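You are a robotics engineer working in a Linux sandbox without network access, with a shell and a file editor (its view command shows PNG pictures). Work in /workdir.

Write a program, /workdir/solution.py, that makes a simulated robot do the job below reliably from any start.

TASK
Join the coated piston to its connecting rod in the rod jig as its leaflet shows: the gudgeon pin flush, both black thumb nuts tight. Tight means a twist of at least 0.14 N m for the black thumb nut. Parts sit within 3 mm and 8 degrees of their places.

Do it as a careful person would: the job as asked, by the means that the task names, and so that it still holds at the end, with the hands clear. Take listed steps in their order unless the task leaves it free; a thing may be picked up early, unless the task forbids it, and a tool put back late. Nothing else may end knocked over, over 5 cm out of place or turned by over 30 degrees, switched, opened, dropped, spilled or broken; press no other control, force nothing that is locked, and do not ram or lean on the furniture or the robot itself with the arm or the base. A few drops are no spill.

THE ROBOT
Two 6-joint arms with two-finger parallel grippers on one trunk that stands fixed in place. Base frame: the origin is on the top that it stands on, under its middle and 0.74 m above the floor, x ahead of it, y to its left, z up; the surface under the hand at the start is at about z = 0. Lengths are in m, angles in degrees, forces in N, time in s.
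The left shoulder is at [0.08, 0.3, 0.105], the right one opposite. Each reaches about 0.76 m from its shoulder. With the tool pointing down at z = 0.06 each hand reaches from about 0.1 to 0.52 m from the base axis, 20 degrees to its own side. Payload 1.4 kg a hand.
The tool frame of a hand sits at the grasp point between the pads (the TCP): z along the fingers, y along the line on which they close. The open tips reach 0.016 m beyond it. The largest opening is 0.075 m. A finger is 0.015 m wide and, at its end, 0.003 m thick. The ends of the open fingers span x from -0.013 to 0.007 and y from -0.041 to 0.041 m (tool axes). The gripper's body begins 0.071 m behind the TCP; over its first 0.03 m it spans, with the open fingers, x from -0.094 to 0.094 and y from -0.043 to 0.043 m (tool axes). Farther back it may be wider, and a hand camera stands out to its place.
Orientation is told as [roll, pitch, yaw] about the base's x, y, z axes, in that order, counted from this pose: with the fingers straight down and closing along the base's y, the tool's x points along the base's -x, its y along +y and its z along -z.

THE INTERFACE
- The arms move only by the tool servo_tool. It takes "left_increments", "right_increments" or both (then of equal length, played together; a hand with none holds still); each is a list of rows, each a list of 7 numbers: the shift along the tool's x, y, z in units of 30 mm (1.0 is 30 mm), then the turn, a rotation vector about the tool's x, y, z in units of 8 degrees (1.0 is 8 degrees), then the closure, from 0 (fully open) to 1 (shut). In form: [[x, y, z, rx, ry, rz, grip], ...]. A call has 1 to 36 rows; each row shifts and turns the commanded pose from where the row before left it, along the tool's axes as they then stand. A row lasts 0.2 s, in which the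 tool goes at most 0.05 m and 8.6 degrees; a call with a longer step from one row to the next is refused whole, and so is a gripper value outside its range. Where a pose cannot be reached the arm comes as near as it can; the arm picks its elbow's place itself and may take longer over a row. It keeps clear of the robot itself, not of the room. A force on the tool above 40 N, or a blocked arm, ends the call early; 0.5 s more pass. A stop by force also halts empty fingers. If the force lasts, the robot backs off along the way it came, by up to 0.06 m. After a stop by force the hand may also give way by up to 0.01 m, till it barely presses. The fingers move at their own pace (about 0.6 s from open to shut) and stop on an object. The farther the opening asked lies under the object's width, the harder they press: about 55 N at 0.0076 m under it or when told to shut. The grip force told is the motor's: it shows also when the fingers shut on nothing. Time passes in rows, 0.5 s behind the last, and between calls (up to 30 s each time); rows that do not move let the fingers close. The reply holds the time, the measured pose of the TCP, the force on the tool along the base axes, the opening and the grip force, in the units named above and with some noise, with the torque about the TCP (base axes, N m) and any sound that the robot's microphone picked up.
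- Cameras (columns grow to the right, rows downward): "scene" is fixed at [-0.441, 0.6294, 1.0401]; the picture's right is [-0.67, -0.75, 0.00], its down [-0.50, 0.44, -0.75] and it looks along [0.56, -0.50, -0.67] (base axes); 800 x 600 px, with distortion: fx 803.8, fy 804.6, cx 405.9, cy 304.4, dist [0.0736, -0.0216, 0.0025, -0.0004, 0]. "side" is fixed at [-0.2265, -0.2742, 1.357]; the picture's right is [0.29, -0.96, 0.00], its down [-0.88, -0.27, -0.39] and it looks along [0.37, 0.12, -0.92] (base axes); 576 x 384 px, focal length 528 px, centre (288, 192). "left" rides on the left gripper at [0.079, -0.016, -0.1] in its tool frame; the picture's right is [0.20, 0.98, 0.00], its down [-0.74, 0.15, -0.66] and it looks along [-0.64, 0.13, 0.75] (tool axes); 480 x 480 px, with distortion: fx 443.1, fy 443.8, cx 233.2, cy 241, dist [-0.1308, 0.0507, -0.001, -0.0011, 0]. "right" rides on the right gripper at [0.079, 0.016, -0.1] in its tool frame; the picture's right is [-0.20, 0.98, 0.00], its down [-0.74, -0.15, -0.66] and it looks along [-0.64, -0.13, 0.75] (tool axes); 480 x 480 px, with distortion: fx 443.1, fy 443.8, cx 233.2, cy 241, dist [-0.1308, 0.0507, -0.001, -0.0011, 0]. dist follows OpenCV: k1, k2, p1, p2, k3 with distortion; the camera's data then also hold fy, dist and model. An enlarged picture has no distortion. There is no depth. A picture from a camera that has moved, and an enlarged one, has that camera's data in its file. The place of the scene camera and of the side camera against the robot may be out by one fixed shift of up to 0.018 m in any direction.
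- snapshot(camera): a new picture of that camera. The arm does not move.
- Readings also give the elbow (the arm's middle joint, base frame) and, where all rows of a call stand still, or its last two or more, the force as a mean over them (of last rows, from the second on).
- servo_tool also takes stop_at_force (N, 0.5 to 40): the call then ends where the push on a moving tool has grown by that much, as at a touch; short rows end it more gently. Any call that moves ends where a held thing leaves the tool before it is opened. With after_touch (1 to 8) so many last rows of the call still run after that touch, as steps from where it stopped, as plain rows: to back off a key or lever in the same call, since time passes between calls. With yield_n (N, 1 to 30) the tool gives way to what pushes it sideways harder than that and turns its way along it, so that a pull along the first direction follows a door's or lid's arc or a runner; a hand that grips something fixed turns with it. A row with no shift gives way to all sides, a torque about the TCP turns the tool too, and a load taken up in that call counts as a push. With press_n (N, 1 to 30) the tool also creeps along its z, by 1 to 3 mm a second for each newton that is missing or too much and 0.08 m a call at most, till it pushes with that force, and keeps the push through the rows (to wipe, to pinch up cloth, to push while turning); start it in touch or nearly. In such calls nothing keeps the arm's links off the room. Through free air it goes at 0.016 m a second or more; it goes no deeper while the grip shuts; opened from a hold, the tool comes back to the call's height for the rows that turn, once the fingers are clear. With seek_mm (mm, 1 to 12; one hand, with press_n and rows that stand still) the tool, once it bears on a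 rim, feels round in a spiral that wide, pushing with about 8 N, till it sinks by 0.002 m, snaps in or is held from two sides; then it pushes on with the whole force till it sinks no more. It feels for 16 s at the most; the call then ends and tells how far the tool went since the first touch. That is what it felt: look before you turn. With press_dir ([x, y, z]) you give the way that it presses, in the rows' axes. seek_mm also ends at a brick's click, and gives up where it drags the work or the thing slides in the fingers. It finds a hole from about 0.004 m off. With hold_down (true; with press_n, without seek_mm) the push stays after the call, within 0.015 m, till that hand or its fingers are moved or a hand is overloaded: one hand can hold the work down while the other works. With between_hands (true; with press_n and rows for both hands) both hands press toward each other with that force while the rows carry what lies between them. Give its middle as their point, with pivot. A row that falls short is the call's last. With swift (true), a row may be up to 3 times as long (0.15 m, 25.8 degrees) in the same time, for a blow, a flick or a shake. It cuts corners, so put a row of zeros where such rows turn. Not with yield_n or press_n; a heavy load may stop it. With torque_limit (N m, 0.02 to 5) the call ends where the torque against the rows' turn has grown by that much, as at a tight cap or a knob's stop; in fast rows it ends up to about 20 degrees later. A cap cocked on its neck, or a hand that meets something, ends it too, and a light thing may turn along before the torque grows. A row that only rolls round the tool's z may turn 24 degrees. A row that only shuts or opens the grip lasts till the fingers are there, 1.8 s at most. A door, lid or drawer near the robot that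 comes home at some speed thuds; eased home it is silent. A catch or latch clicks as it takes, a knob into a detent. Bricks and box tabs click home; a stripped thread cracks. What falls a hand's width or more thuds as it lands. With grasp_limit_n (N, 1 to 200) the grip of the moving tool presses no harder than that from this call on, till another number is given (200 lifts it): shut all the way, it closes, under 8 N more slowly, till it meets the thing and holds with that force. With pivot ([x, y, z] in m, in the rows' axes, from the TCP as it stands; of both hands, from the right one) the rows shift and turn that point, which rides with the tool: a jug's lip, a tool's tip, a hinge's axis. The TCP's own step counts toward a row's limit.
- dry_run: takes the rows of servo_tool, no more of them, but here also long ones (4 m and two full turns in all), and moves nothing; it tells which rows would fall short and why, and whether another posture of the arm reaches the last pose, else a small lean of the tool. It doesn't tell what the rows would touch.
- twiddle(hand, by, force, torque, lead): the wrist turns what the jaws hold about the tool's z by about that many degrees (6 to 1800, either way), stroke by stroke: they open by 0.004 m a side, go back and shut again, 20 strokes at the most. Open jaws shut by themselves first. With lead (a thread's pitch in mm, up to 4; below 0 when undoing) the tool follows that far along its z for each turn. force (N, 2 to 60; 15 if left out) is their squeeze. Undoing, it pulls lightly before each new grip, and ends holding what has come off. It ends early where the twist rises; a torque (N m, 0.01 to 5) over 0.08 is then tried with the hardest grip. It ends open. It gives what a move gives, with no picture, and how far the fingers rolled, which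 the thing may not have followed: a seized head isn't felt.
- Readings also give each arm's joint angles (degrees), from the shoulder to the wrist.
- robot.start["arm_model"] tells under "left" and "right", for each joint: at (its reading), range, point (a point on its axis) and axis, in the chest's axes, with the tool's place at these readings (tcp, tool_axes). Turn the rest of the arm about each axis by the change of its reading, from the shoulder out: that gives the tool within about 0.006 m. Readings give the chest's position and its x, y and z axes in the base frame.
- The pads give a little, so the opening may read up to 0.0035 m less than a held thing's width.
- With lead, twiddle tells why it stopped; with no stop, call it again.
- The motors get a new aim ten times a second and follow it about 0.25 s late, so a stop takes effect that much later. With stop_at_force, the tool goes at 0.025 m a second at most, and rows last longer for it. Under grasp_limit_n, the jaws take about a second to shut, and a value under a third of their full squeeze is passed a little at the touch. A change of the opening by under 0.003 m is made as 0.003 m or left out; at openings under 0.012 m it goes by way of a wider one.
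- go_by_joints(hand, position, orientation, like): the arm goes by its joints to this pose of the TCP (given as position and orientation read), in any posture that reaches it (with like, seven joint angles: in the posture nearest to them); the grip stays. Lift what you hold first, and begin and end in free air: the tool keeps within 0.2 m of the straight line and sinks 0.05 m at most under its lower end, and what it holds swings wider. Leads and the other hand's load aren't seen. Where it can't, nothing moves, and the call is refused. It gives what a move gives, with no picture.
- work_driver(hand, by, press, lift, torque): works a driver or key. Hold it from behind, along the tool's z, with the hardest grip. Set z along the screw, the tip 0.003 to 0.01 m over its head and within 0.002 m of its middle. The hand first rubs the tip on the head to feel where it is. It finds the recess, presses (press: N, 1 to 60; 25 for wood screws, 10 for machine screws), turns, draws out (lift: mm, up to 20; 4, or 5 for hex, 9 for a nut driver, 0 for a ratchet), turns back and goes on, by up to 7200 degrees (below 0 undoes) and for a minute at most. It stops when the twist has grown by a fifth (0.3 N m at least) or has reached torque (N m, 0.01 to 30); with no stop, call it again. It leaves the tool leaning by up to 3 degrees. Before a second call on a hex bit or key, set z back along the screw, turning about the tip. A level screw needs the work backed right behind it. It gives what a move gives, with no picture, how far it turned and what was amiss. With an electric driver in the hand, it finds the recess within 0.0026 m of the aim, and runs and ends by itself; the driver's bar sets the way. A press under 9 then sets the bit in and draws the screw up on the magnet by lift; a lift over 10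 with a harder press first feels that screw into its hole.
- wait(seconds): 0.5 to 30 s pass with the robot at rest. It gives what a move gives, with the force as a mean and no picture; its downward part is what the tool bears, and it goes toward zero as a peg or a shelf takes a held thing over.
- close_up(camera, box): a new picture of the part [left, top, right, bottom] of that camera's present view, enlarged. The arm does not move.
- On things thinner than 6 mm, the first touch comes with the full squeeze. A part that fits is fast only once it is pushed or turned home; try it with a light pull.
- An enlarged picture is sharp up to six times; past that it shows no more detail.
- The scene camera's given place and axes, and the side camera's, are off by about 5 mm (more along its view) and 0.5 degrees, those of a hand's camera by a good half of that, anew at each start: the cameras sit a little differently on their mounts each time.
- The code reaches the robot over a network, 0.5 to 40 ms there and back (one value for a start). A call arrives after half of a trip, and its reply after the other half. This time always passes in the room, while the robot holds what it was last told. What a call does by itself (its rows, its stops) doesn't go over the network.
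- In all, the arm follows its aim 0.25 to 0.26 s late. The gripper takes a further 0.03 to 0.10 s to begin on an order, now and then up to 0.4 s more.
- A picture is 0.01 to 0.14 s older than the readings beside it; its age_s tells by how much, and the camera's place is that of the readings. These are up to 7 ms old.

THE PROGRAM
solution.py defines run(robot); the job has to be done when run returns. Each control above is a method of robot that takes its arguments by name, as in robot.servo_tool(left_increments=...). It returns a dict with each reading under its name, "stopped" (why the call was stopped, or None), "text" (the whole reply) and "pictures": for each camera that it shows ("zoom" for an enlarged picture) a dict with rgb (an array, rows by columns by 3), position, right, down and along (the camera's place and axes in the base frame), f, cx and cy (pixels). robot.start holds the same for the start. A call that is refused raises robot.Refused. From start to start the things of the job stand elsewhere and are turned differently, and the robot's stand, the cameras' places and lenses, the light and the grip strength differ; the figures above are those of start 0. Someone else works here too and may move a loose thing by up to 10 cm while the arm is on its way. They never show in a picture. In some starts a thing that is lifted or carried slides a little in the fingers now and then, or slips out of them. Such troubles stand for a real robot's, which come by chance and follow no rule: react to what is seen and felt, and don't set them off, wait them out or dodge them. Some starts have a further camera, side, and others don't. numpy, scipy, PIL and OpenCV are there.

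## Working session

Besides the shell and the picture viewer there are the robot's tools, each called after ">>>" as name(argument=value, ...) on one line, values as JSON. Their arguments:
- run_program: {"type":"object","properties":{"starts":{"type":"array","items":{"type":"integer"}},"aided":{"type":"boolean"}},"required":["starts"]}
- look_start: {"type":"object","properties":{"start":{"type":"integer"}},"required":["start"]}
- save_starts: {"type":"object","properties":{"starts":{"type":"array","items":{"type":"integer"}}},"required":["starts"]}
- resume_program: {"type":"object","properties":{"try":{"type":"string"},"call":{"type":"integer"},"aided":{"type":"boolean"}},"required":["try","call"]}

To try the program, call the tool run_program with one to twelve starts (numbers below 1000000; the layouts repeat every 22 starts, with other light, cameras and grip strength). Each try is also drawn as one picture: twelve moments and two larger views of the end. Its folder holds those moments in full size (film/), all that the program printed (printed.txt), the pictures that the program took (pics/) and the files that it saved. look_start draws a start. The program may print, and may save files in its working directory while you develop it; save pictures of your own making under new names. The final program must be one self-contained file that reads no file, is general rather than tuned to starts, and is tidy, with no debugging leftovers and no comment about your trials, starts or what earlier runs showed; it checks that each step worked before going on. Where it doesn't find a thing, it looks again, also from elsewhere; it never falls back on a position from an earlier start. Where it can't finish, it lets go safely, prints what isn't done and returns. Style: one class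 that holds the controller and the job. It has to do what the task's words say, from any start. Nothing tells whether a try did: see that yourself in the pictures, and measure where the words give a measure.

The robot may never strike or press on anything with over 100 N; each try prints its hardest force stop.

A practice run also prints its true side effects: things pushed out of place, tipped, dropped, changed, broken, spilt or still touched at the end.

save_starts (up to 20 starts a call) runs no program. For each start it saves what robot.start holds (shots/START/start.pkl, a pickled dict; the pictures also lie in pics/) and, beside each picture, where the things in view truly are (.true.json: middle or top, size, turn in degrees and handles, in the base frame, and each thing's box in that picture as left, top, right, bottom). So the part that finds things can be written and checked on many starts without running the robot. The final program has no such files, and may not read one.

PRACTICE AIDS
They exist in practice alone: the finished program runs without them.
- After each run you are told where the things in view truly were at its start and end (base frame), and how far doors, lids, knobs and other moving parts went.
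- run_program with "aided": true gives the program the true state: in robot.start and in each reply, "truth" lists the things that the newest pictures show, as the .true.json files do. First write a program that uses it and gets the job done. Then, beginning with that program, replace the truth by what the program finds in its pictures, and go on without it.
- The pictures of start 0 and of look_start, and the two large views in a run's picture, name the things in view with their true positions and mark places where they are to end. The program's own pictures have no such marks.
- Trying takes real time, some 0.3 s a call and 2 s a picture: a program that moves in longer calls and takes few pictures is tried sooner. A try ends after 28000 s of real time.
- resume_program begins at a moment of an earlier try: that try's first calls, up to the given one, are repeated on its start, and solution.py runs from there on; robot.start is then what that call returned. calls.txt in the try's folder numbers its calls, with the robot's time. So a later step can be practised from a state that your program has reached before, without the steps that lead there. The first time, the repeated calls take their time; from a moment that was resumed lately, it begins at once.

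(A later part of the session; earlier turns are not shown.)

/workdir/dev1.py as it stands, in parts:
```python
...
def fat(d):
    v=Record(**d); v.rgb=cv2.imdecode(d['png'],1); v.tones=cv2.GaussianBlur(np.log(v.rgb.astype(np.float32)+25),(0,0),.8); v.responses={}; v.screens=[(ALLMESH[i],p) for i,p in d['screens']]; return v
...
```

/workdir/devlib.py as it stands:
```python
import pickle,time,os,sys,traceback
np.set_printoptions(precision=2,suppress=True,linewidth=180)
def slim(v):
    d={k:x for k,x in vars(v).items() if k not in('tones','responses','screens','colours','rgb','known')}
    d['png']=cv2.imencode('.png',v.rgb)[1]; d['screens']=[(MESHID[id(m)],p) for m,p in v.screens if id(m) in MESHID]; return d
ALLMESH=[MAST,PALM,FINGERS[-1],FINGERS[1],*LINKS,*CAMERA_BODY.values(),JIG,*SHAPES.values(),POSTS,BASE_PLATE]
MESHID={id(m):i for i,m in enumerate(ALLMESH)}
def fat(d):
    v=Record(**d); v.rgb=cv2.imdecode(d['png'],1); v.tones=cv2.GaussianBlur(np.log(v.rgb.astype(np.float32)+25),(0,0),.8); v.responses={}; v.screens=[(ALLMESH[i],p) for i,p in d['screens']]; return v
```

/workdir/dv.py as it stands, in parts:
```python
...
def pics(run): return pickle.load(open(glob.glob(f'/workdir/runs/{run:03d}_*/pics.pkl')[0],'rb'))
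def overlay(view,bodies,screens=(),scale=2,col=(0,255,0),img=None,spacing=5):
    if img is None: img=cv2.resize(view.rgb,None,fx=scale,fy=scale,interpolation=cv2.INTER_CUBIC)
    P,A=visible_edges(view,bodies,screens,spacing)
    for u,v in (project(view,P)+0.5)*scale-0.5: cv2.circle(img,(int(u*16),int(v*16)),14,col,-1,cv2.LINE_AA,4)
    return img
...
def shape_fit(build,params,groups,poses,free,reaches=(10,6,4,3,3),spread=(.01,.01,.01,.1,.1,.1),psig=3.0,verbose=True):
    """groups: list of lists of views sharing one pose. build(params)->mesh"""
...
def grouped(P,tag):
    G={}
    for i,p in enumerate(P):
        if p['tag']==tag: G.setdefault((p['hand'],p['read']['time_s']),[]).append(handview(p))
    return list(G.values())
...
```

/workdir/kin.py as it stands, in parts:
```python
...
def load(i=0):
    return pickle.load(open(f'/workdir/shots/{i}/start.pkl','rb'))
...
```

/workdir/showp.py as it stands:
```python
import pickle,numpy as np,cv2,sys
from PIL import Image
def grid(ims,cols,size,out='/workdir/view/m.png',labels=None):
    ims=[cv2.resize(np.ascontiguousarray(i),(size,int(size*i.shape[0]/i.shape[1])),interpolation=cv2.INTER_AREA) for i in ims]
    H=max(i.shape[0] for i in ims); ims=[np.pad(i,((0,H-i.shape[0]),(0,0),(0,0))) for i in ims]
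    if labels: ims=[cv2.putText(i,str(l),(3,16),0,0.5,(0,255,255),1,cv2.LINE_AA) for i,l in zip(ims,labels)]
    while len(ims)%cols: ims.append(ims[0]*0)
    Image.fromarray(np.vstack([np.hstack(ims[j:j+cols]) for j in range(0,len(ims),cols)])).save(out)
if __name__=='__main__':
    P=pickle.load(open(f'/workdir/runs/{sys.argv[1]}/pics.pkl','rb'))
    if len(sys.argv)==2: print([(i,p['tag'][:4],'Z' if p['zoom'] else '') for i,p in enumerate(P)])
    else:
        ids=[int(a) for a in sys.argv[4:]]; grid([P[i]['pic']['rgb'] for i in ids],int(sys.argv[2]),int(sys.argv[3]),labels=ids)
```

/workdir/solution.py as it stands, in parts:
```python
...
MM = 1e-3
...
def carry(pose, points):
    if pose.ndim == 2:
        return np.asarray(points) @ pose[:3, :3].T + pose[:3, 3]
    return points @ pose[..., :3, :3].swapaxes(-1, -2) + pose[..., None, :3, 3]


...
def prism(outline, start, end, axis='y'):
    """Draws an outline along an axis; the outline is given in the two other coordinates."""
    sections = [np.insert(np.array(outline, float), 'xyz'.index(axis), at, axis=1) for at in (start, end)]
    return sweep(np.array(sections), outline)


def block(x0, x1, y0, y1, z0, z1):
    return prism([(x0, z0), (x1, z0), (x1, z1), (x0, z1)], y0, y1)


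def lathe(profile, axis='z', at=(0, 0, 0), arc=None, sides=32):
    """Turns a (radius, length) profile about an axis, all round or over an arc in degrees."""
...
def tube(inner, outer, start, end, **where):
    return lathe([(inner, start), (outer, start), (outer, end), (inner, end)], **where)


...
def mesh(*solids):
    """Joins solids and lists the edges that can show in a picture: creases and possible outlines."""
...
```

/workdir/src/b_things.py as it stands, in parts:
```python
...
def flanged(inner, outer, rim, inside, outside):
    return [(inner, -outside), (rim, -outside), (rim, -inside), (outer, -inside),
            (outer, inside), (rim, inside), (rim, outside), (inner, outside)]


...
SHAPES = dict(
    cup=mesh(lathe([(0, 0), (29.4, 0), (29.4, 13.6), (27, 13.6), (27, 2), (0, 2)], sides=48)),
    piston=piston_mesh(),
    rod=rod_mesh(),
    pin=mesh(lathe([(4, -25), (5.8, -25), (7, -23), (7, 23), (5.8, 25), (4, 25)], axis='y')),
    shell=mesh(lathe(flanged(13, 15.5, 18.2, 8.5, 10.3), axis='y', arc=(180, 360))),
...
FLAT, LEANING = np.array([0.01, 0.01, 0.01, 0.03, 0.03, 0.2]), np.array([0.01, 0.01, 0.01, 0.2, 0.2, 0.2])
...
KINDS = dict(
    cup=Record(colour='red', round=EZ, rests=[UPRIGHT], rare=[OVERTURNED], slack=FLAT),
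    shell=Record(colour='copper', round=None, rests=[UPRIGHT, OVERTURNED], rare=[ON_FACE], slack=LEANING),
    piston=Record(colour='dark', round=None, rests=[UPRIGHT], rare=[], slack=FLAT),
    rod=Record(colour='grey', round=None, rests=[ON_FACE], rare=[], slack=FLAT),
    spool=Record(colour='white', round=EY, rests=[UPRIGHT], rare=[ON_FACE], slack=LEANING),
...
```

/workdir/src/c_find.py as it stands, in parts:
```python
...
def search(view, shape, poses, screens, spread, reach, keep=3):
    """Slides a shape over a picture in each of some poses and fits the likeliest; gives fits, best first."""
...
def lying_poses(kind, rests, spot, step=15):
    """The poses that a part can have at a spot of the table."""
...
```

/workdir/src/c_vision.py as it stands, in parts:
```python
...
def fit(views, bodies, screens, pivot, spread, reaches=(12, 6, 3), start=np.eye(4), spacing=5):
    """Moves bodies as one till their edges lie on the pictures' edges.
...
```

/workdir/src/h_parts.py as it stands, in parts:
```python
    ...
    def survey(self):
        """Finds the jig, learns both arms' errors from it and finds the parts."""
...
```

View /workdir/view/m.png

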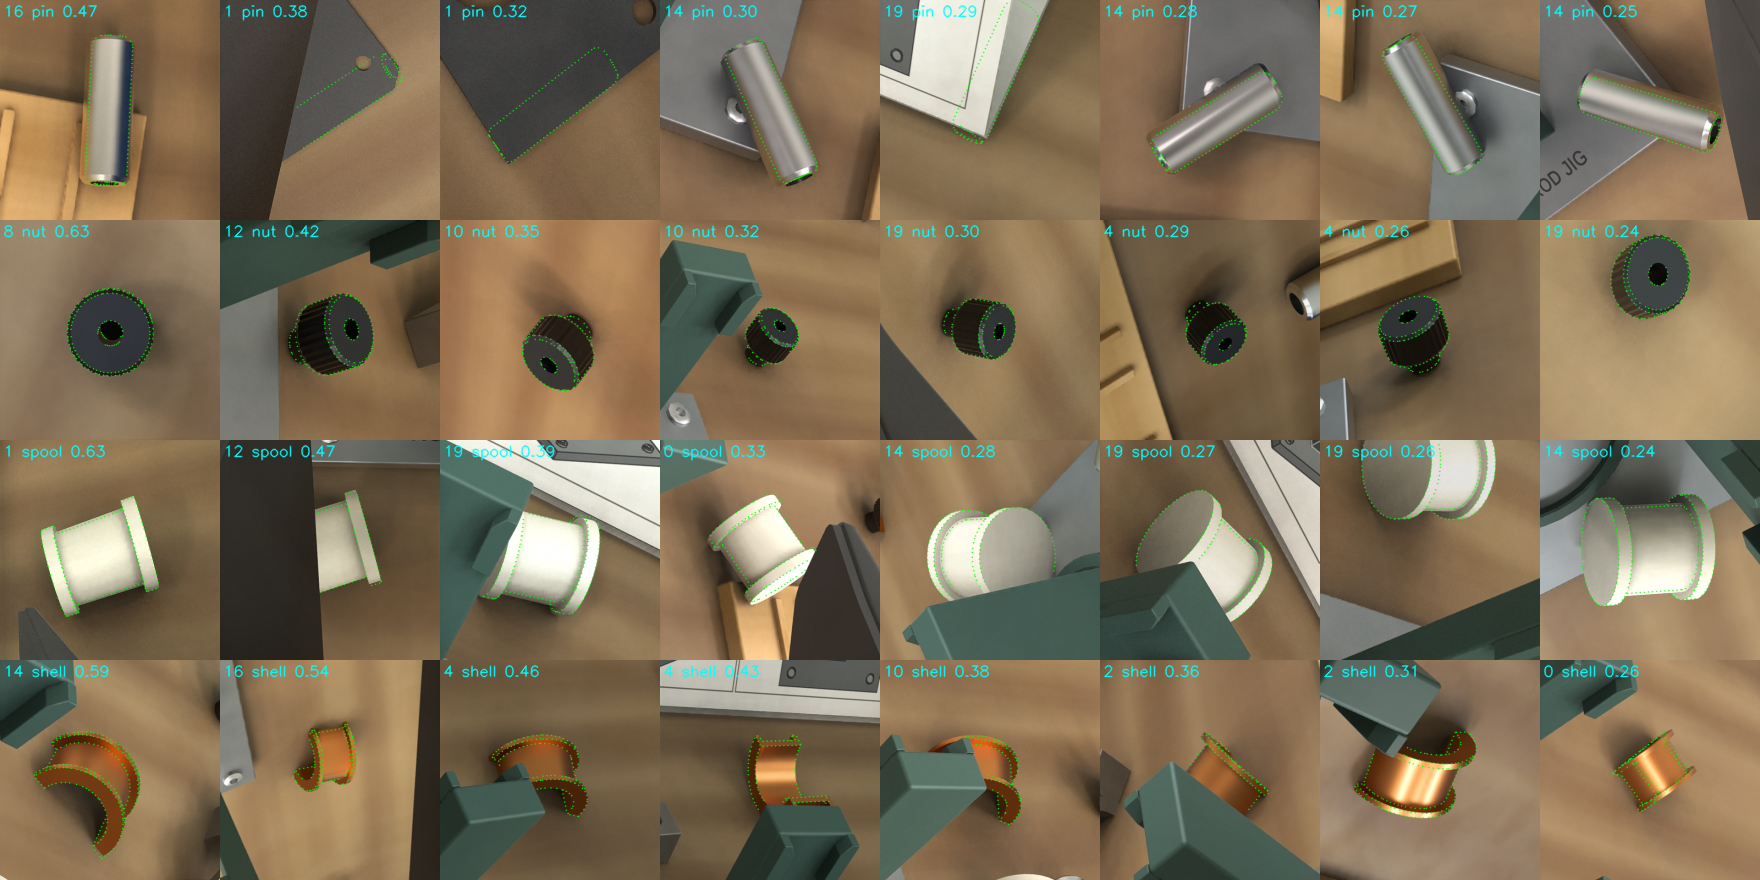

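```bash
cd /workdir; cat > t19.py <<'EOF'
from dv import *
P6,P7=pics(6),pics(7)
def zs(P,tag): return [p['pic']['rgb'] for p in P if p['tag']==tag and p['zoom']]
g=lambda im:(255*(im/255.)**.7).astype(np.uint8)
A=zs(P6,'piston')+zs(P7,'piston'); B=zs(P7,'rod'); C=zs(P7,'pin'); print(len(A),len(B),len(C))
pick=lambda L,n:[g(L[k]) for k in np.linspace(0,len(L)-1,n).astype(int)]
grid(pick(A,6)+pick(B,4)+pick(C,2),4,440)
EOF
python t19.py
```

```text
6 7 4
```

View /workdir/view/m.png

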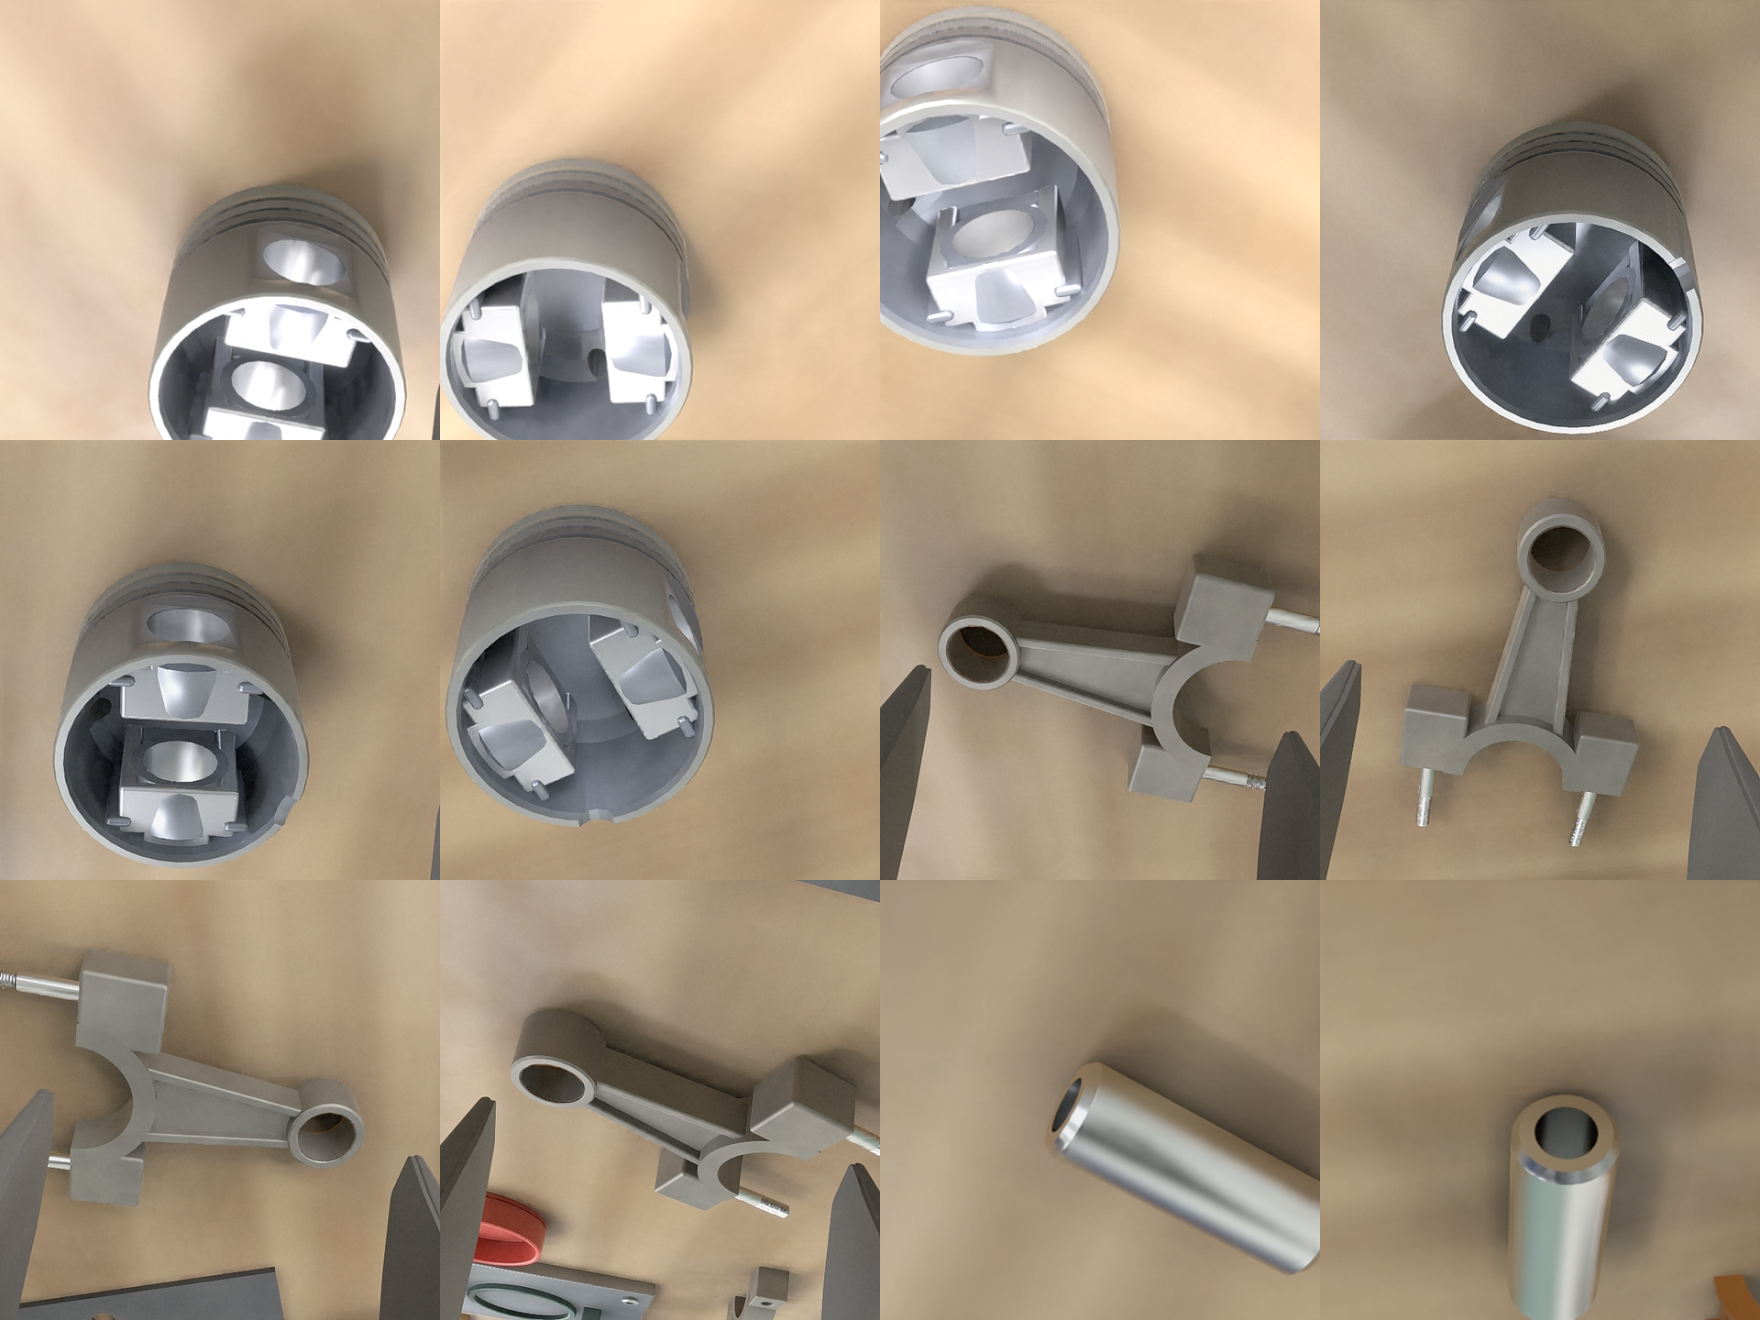

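```bash
cd /workdir; cat > parts_p.py <<'EOF'
from dv import *
def b_rod(p):
    g=Record(**p); S=[tube(g.si,g.so,-g.sw,g.sw,axis='y'),tube(g.bi,g.bo,-g.bw,g.bw,axis='y',at=(0,0,g.L),arc=(180,360))]
    z0,z1=8,54
    S.append(prism([(-g.w0+1,z0),(g.w0-1,z0),(g.w1-1,z1),(-g.w1+1,z1)],-g.web,g.web))
    for a in(1,-1):
        S+=[block(a*g.k0,a*g.k1,-g.kw,g.kw,g.L-g.kh,g.L-.05),tube(0,g.tr,g.L-1,g.L+g.th,at=(a*g.tx,0,0),sides=16),
            prism([(a*g.w0,z0),(a*g.w1,z1),(a*(g.w1-g.fl),z1),(a*(g.w0-g.fl),z0)],-g.fw,g.fw)]
    return mesh(*S)
p_rod=dict(si=8.3,so=11,sw=7.5,bi=16,bo=21.5,bw=7.5,L=71.2,w0=6.4,w1=12.3,web=2,k0=17.5,k1=35.3,kw=7.2,kh=21,tr=2.5,th=28.6,tx=26.8,fl=2.2,fw=5.5)
def b_cap(p):
    g=Record(**p); S=[tube(g.bi,g.bo,-g.bw,g.bw,axis='y',arc=(0,180))]
    for a in(1,-1): S+=[block(a*g.k0,a*g.k1,-g.kw,g.kw,0.05,g.kh),tube(0,g.hr,1,g.kh+.05,at=(a*g.tx,0,0),sides=16)]
    return mesh(*S)
p_cap=dict(bi=16,bo=21.3,bw=7.5,k0=19,k1=35.3,kw=7.3,kh=15,hr=2.9,tx=26.8)
def b_shell(p):
    g=Record(**p); return mesh(lathe(flanged(g.ri,g.ro,g.rf,g.wi,g.w),axis='y',arc=(180+g.a,360-g.a)))
p_shell=dict(ri=13.3,ro=15.7,rf=18.2,w=10.3,wi=8.4,a=0)
def b_spool(p):
    g=Record(**p); return mesh(lathe(flanged(0,g.ro,g.rf,g.wi,g.w),axis='y'))
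p_spool=dict(ro=13.3,rf=16.2,w=15.5,wi=11.4)
def b_nut(p):
    g=Record(**p); return mesh(lathe([(g.ri,0),(g.rn,0),(g.rn,g.hn),(g.ro,g.hn),(g.ro,g.h-g.c),(g.rt,g.h),(g.ri,g.h)]))
p_nut=dict(ri=2.9,rn=5.2,hn=7,ro=10.1,rt=9.3,h=19,c=0.9)
def b_pin(p):
    g=Record(**p); return mesh(lathe([(g.ri,-g.w),(g.rt,-g.w),(g.ro,g.c-g.w),(g.ro,g.w-g.c),(g.rt,g.w),(g.ri,g.w)],axis='y'))
p_pin=dict(ri=4.5,ro=7.9,rt=6.6,c=1.6,w=24.5)
def b_cup(p):
    g=Record(**p); return mesh(lathe([(0,0),(g.ro,0),(g.ro,g.h),(g.ri,g.h),(g.ri,g.f),(0,g.f)],sides=48))
p_cup=dict(ro=29.4,ri=27,h=13.6,f=2)
def b_piston(p):
    g=Record(**p); P,F=lathe([(0,0),(g.ro,0),(g.ro,g.f0-.3),(g.ro,g.f0),(g.ro,g.f1),(g.ro,g.f1+.3),(g.ro,g.h),(g.ri,g.h),(g.ri,g.f1+2),(g.ri-3,g.f1),(g.ri-3,8),(0,8)],sides=48)
    k=np.isin(np.arange(len(P))%12,(3,4))&(np.abs(P[:,1])>.91*g.ro*MM); P[k,1]=np.sign(P[k,1])*g.fy*MM; S=[(P,F)]
    for a in(1,-1):
        S+=[block(-g.bx,g.bx,a*g.by,a*20,8,g.bh),tube(0,g.br,a*(g.by-.05),a*(g.fy+.05),axis='y',at=(0,0,g.bz))]
    return mesh(*S)
p_piston=dict(ro=25.1,ri=23.4,h=45.3,bx=12.4,by=8.1,bh=40,br=8.2,bz=29.1,fy=23.2,f0=19,f1=39)
B=dict(rod=b_rod,cap=b_cap,shell=b_shell,spool=b_spool,nut=b_nut,pin=b_pin,cup=b_cup,piston=b_piston)
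PP=dict(rod=p_rod,cap=p_cap,shell=p_shell,spool=p_spool,nut=p_nut,pin=p_pin,cup=p_cup,piston=p_piston)
EOF
cat > t20.py <<'EOF'
from parts_p import *
import copy
Z=[z for f in sorted(glob.glob('runs/013_*/survey.pkl')) for z in pickle.load(open(f,'rb'))['zooms']]
P6,P7=pics(6),pics(7)
old=dict(rod=[(P7,'rod',[0.305,0.205])],cap=[(P6,'cap',[0.469,-0.1725]),(P7,'cap',[0.411,0.025])],shell=[(P6,'shellA',[0.152,-0.027]),(P6,'shellB',[0.42,-0.245])],
 spool=[(P6,'spool',[0.31,-0.23])],nut=[(P6,'nut',[0.231,-0.178])],pin=[(P7,'pin',[0.336,-0.247])],cup=[(P6,'cup',[0.303,0.072])],piston=[(P6,'piston',[0.16,0.13]),(P7,'piston',[0.10,0.075])])
ims=[];out={}
for kind in sys.argv[1:]:
    p=dict(PP[kind]); m=B[kind](p); SHAPES[kind]=m; G=[];T=[];flat=[]
    for k,s,pose,d in Z:
        if k!=kind or s<(.2 if kind in('nut','spool','pin') else .3): continue
        v=fat(d); f=search(v,m,[pose],[],KINDS[kind].slack,.003)[0]
        if f.score<.42 or f.count<100: continue
        low=carry(f.pose,m.points)[:,2].min(); up=np.abs(f.pose[2,:3]).max()
        isflat=abs(f.pose[2,1])<.03 if kind in('pin','spool','shell') else up>.998
        G.append([v]);T.append(f.pose);flat.append(isflat and abs(low)<.02)
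    for P,tag,pos in old[kind]:
        for g in grouped(P,tag):
            f=search(g[0],m,lying_poses(kind,KINDS[kind].rests,pos),[],LEANING*[1,1,1,.4,.4,1],.025,5)[0]; f=search(g[1],m,[f.pose],[],LEANING,.002)[0]
            if f.score>.4: G.append(g[1:2]);T.append(f.pose);flat.append(False)
    for it in range(2):
        p,T=shape_fit(B[kind],p,G,T,list(p),(8,6,4,3,3) if it==0 else (4,3,3),spread=(.004,.004,.004,.05,.05,.05),psig=1.5,verbose=False); m=B[kind](p)
        sc=np.array([(t[:3,3]*0+g[0].pose[:3,3])[2]/(g[0].pose[2,3]-carry(t,m.points)[:,2].min()) for g,t,fl in zip(G,T,flat) if fl])
        s=np.median(sc); p={k:v*s if k!='a' else v for k,v in p.items()}
        for g,t in zip(G,T): t[:3,3]=g[0].pose[:3,3]+(t[:3,3]-g[0].pose[:3,3])*s
    m=B[kind](p); out[kind]=p; S=[fit(g,[(m,t)],[],t,LEANING,(3,),spacing=4).score for g,t in zip(G,T)]
    print(kind,len(G),'flat',len(sc),'scale sd %.4f'%(1.5*np.median(np.abs(sc-s))),'score %.2f'%np.mean(S),' '.join('%s=%.2f'%kv for kv in p.items()))
    for k in (0,len(G)-1): ims.append(overlay(G[k][0],[(m,T[k])],scale=1,spacing=7))
pickle.dump(out,open('parts2.pkl','wb')); grid(ims,4,440)
EOF
time OMP_NUM_THREADS=1 OPENBLAS_NUM_THREADS=1 python t20.py pin piston rod shell spool nut cap cup
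```

```text
pin 28 flat 11 scale sd 0.0180 score 0.61 ri=4.60 ro=8.10 rt=6.86 c=1.70 w=25.00
piston 17 flat 11 scale sd 0.0089 score 0.55 ro=25.99 ri=24.21 h=46.87 bx=12.84 by=8.42 bh=41.42 br=8.51 bz=30.03 fy=23.96 f0=19.42 f1=42.03
rod 10 flat 10 scale sd 0.0043 score 0.63 si=8.80 so=11.78 sw=7.53 bi=16.88 bo=23.43 bw=7.89 L=74.98 w0=6.83 w1=12.32 web=0.96 k0=17.97 k1=37.46 kw=7.16 kh=22.24 tr=2.23 th=29.72 tx=28.46 fl=2.88 fw=5.72
shell 32 flat 19 scale sd 0.0041 score 0.71 ri=14.01 ro=16.74 rf=19.85 w=10.63 wi=8.49 a=-0.07
spool 25 flat 23 scale sd 0.0044 score 0.74 ro=13.81 rf=16.35 w=15.54 wi=11.35
nut 70 flat 67 scale sd 0.0051 score 0.74 ri=2.87 rn=5.11 hn=8.81 ro=10.11 rt=9.24 h=19.90 c=1.12
cap 12 flat 11 scale sd 0.0055 score 0.65 bi=17.18 bo=22.66 bw=7.98 k0=20.82 k1=37.48 kw=7.83 kh=15.96 hr=3.09 tx=28.42
cup 17 flat 13 scale sd 0.0062 score 0.72 ro=29.61 ri=27.09 h=13.72 f=2.15
real	0m26.377s
user	0m25.753s
sys	0m0.690s
```

View /workdir/view/m.png

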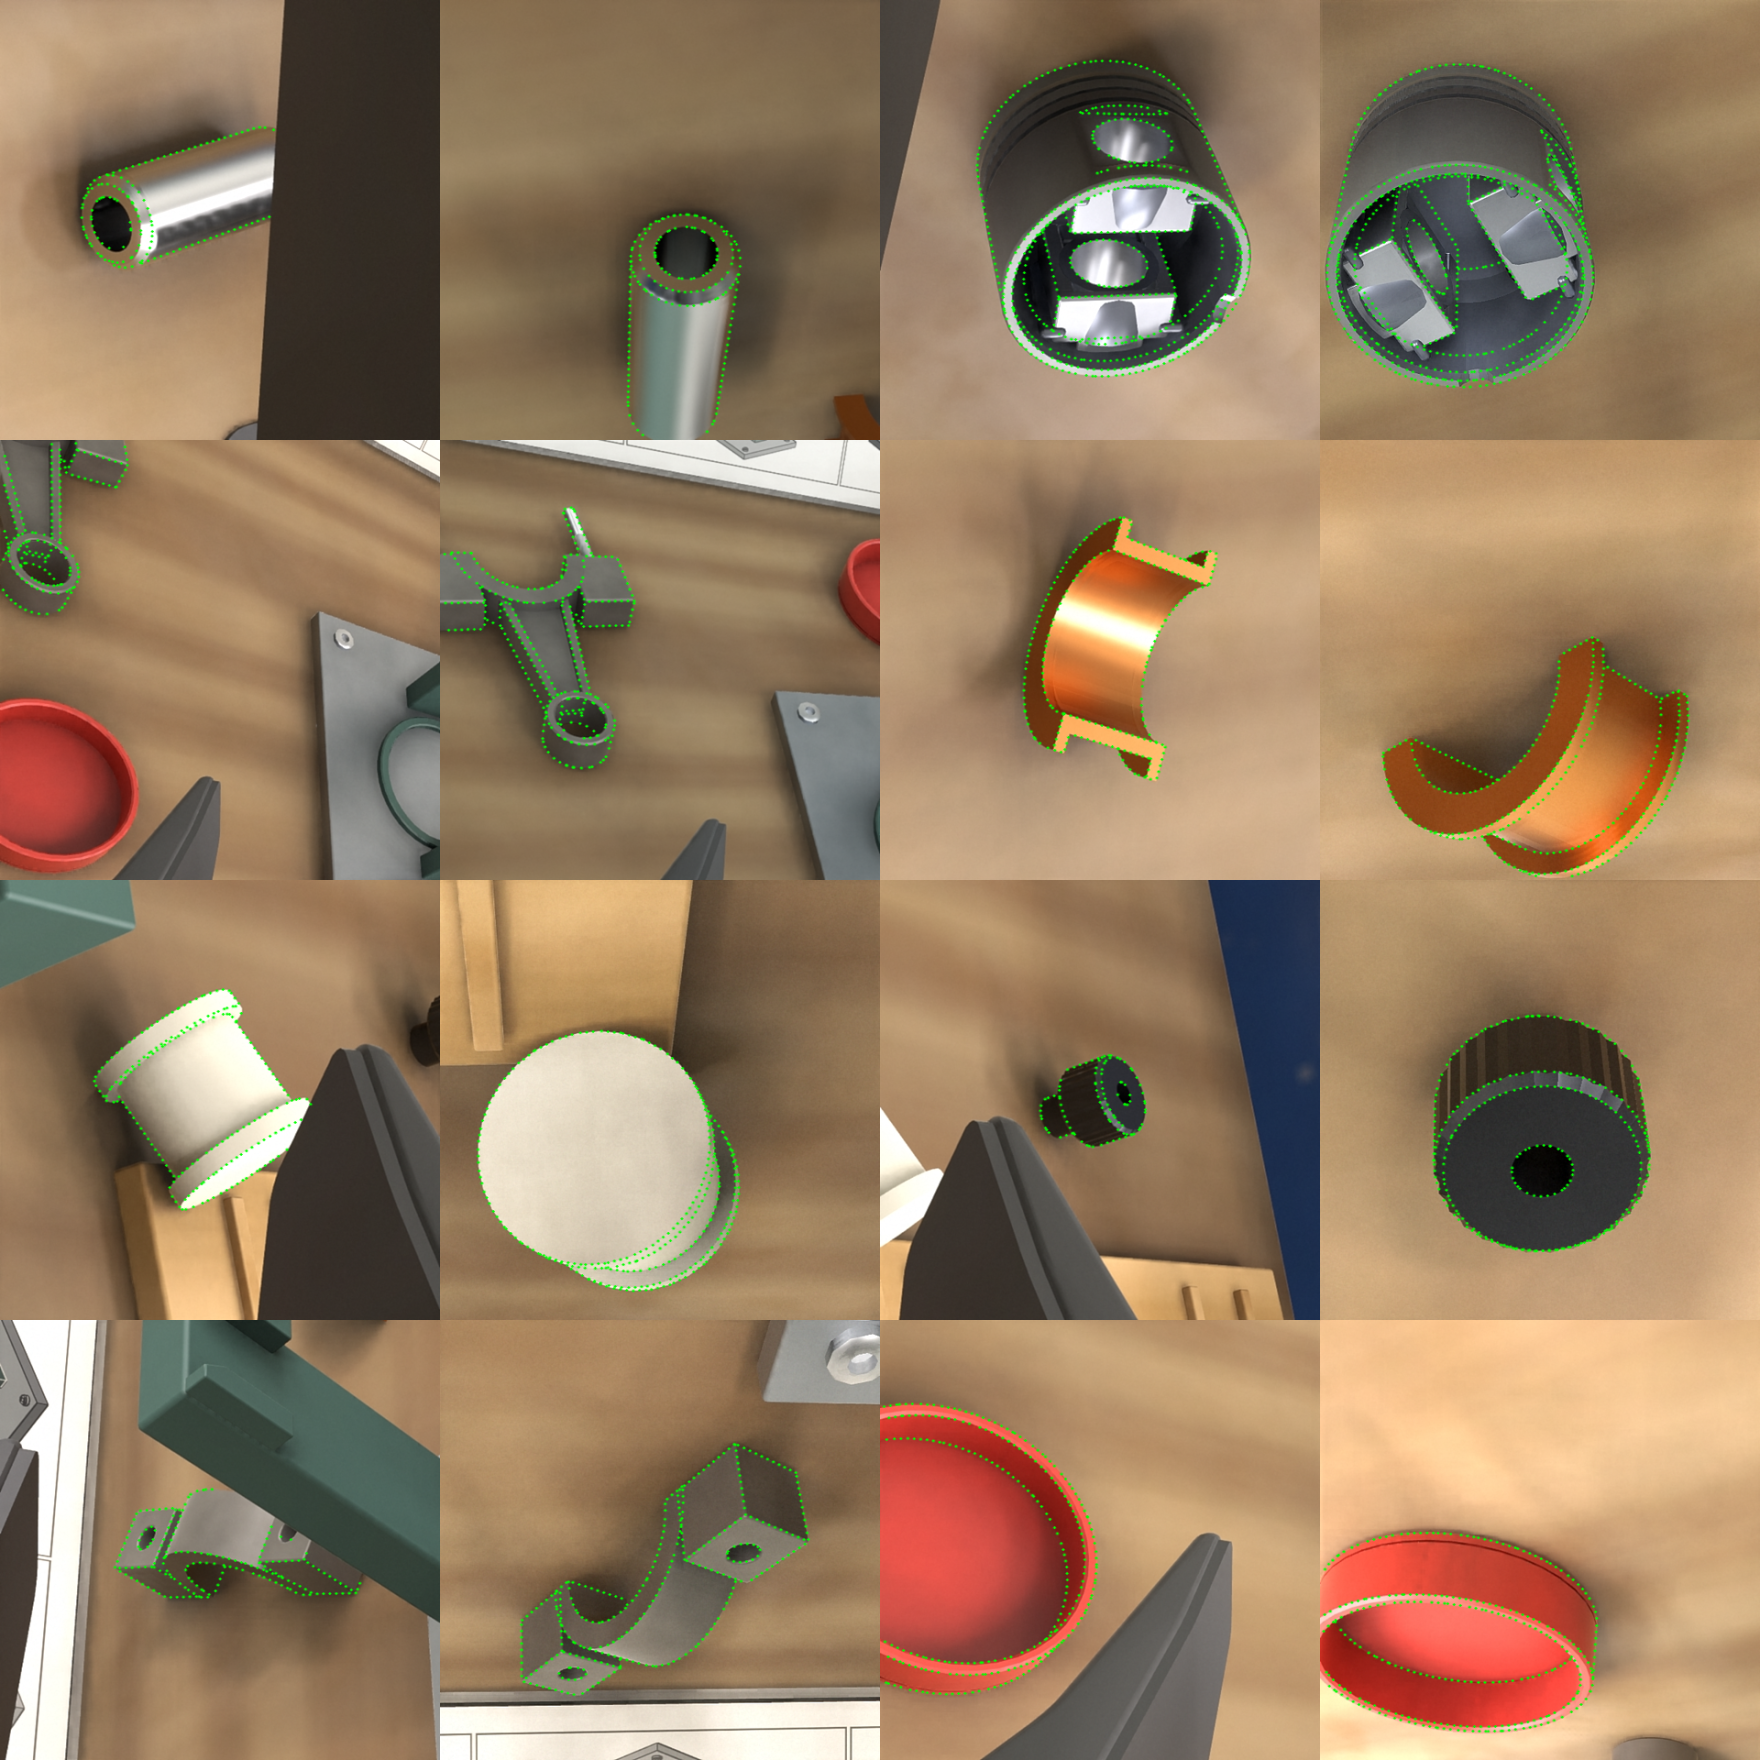

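```bash
cd /workdir && ls && wc -l src/* && cat build.sh
```

```text
__pycache__
build.sh
cal10.pkl
camu.py
dev0.py
dev1.py
devlib.py
dv.py
finger.pkl
jig.pkl
jigs.pkl
kin.py
mont.py
parts.pkl
parts2.pkl
parts_p.py
pics
plot.py
runs
shots
showp.py
solution.py
src
start0
t1.py
t10.py
t11.py
t12.py
t13.py
t14.py
t15.py
t16.py
t17.py
t18.py
t19.py
t2.py
t20.py
t3.py
t4.py
t5.py
t6.py
t7.py
t8.py
t9.py
view
  160 src/a_geom.py
   82 src/b_arm.py
   51 src/b_models.py
   92 src/b_things.py
  129 src/c_find.py
  208 src/c_vision.py
  188 src/f_move.py
  203 src/g_look.py
  104 src/h_parts.py
 1217 total
#!/bin/bash
# usage: build.sh [tail file]
cd /workdir; cat src/a_*.py src/b_arm.py src/b_models.py src/b_things.py src/c_vision.py src/c_find.py src/[d-y]_*.py ${1:-src/z_run.py} > solution.py; python -c "import solution"
```

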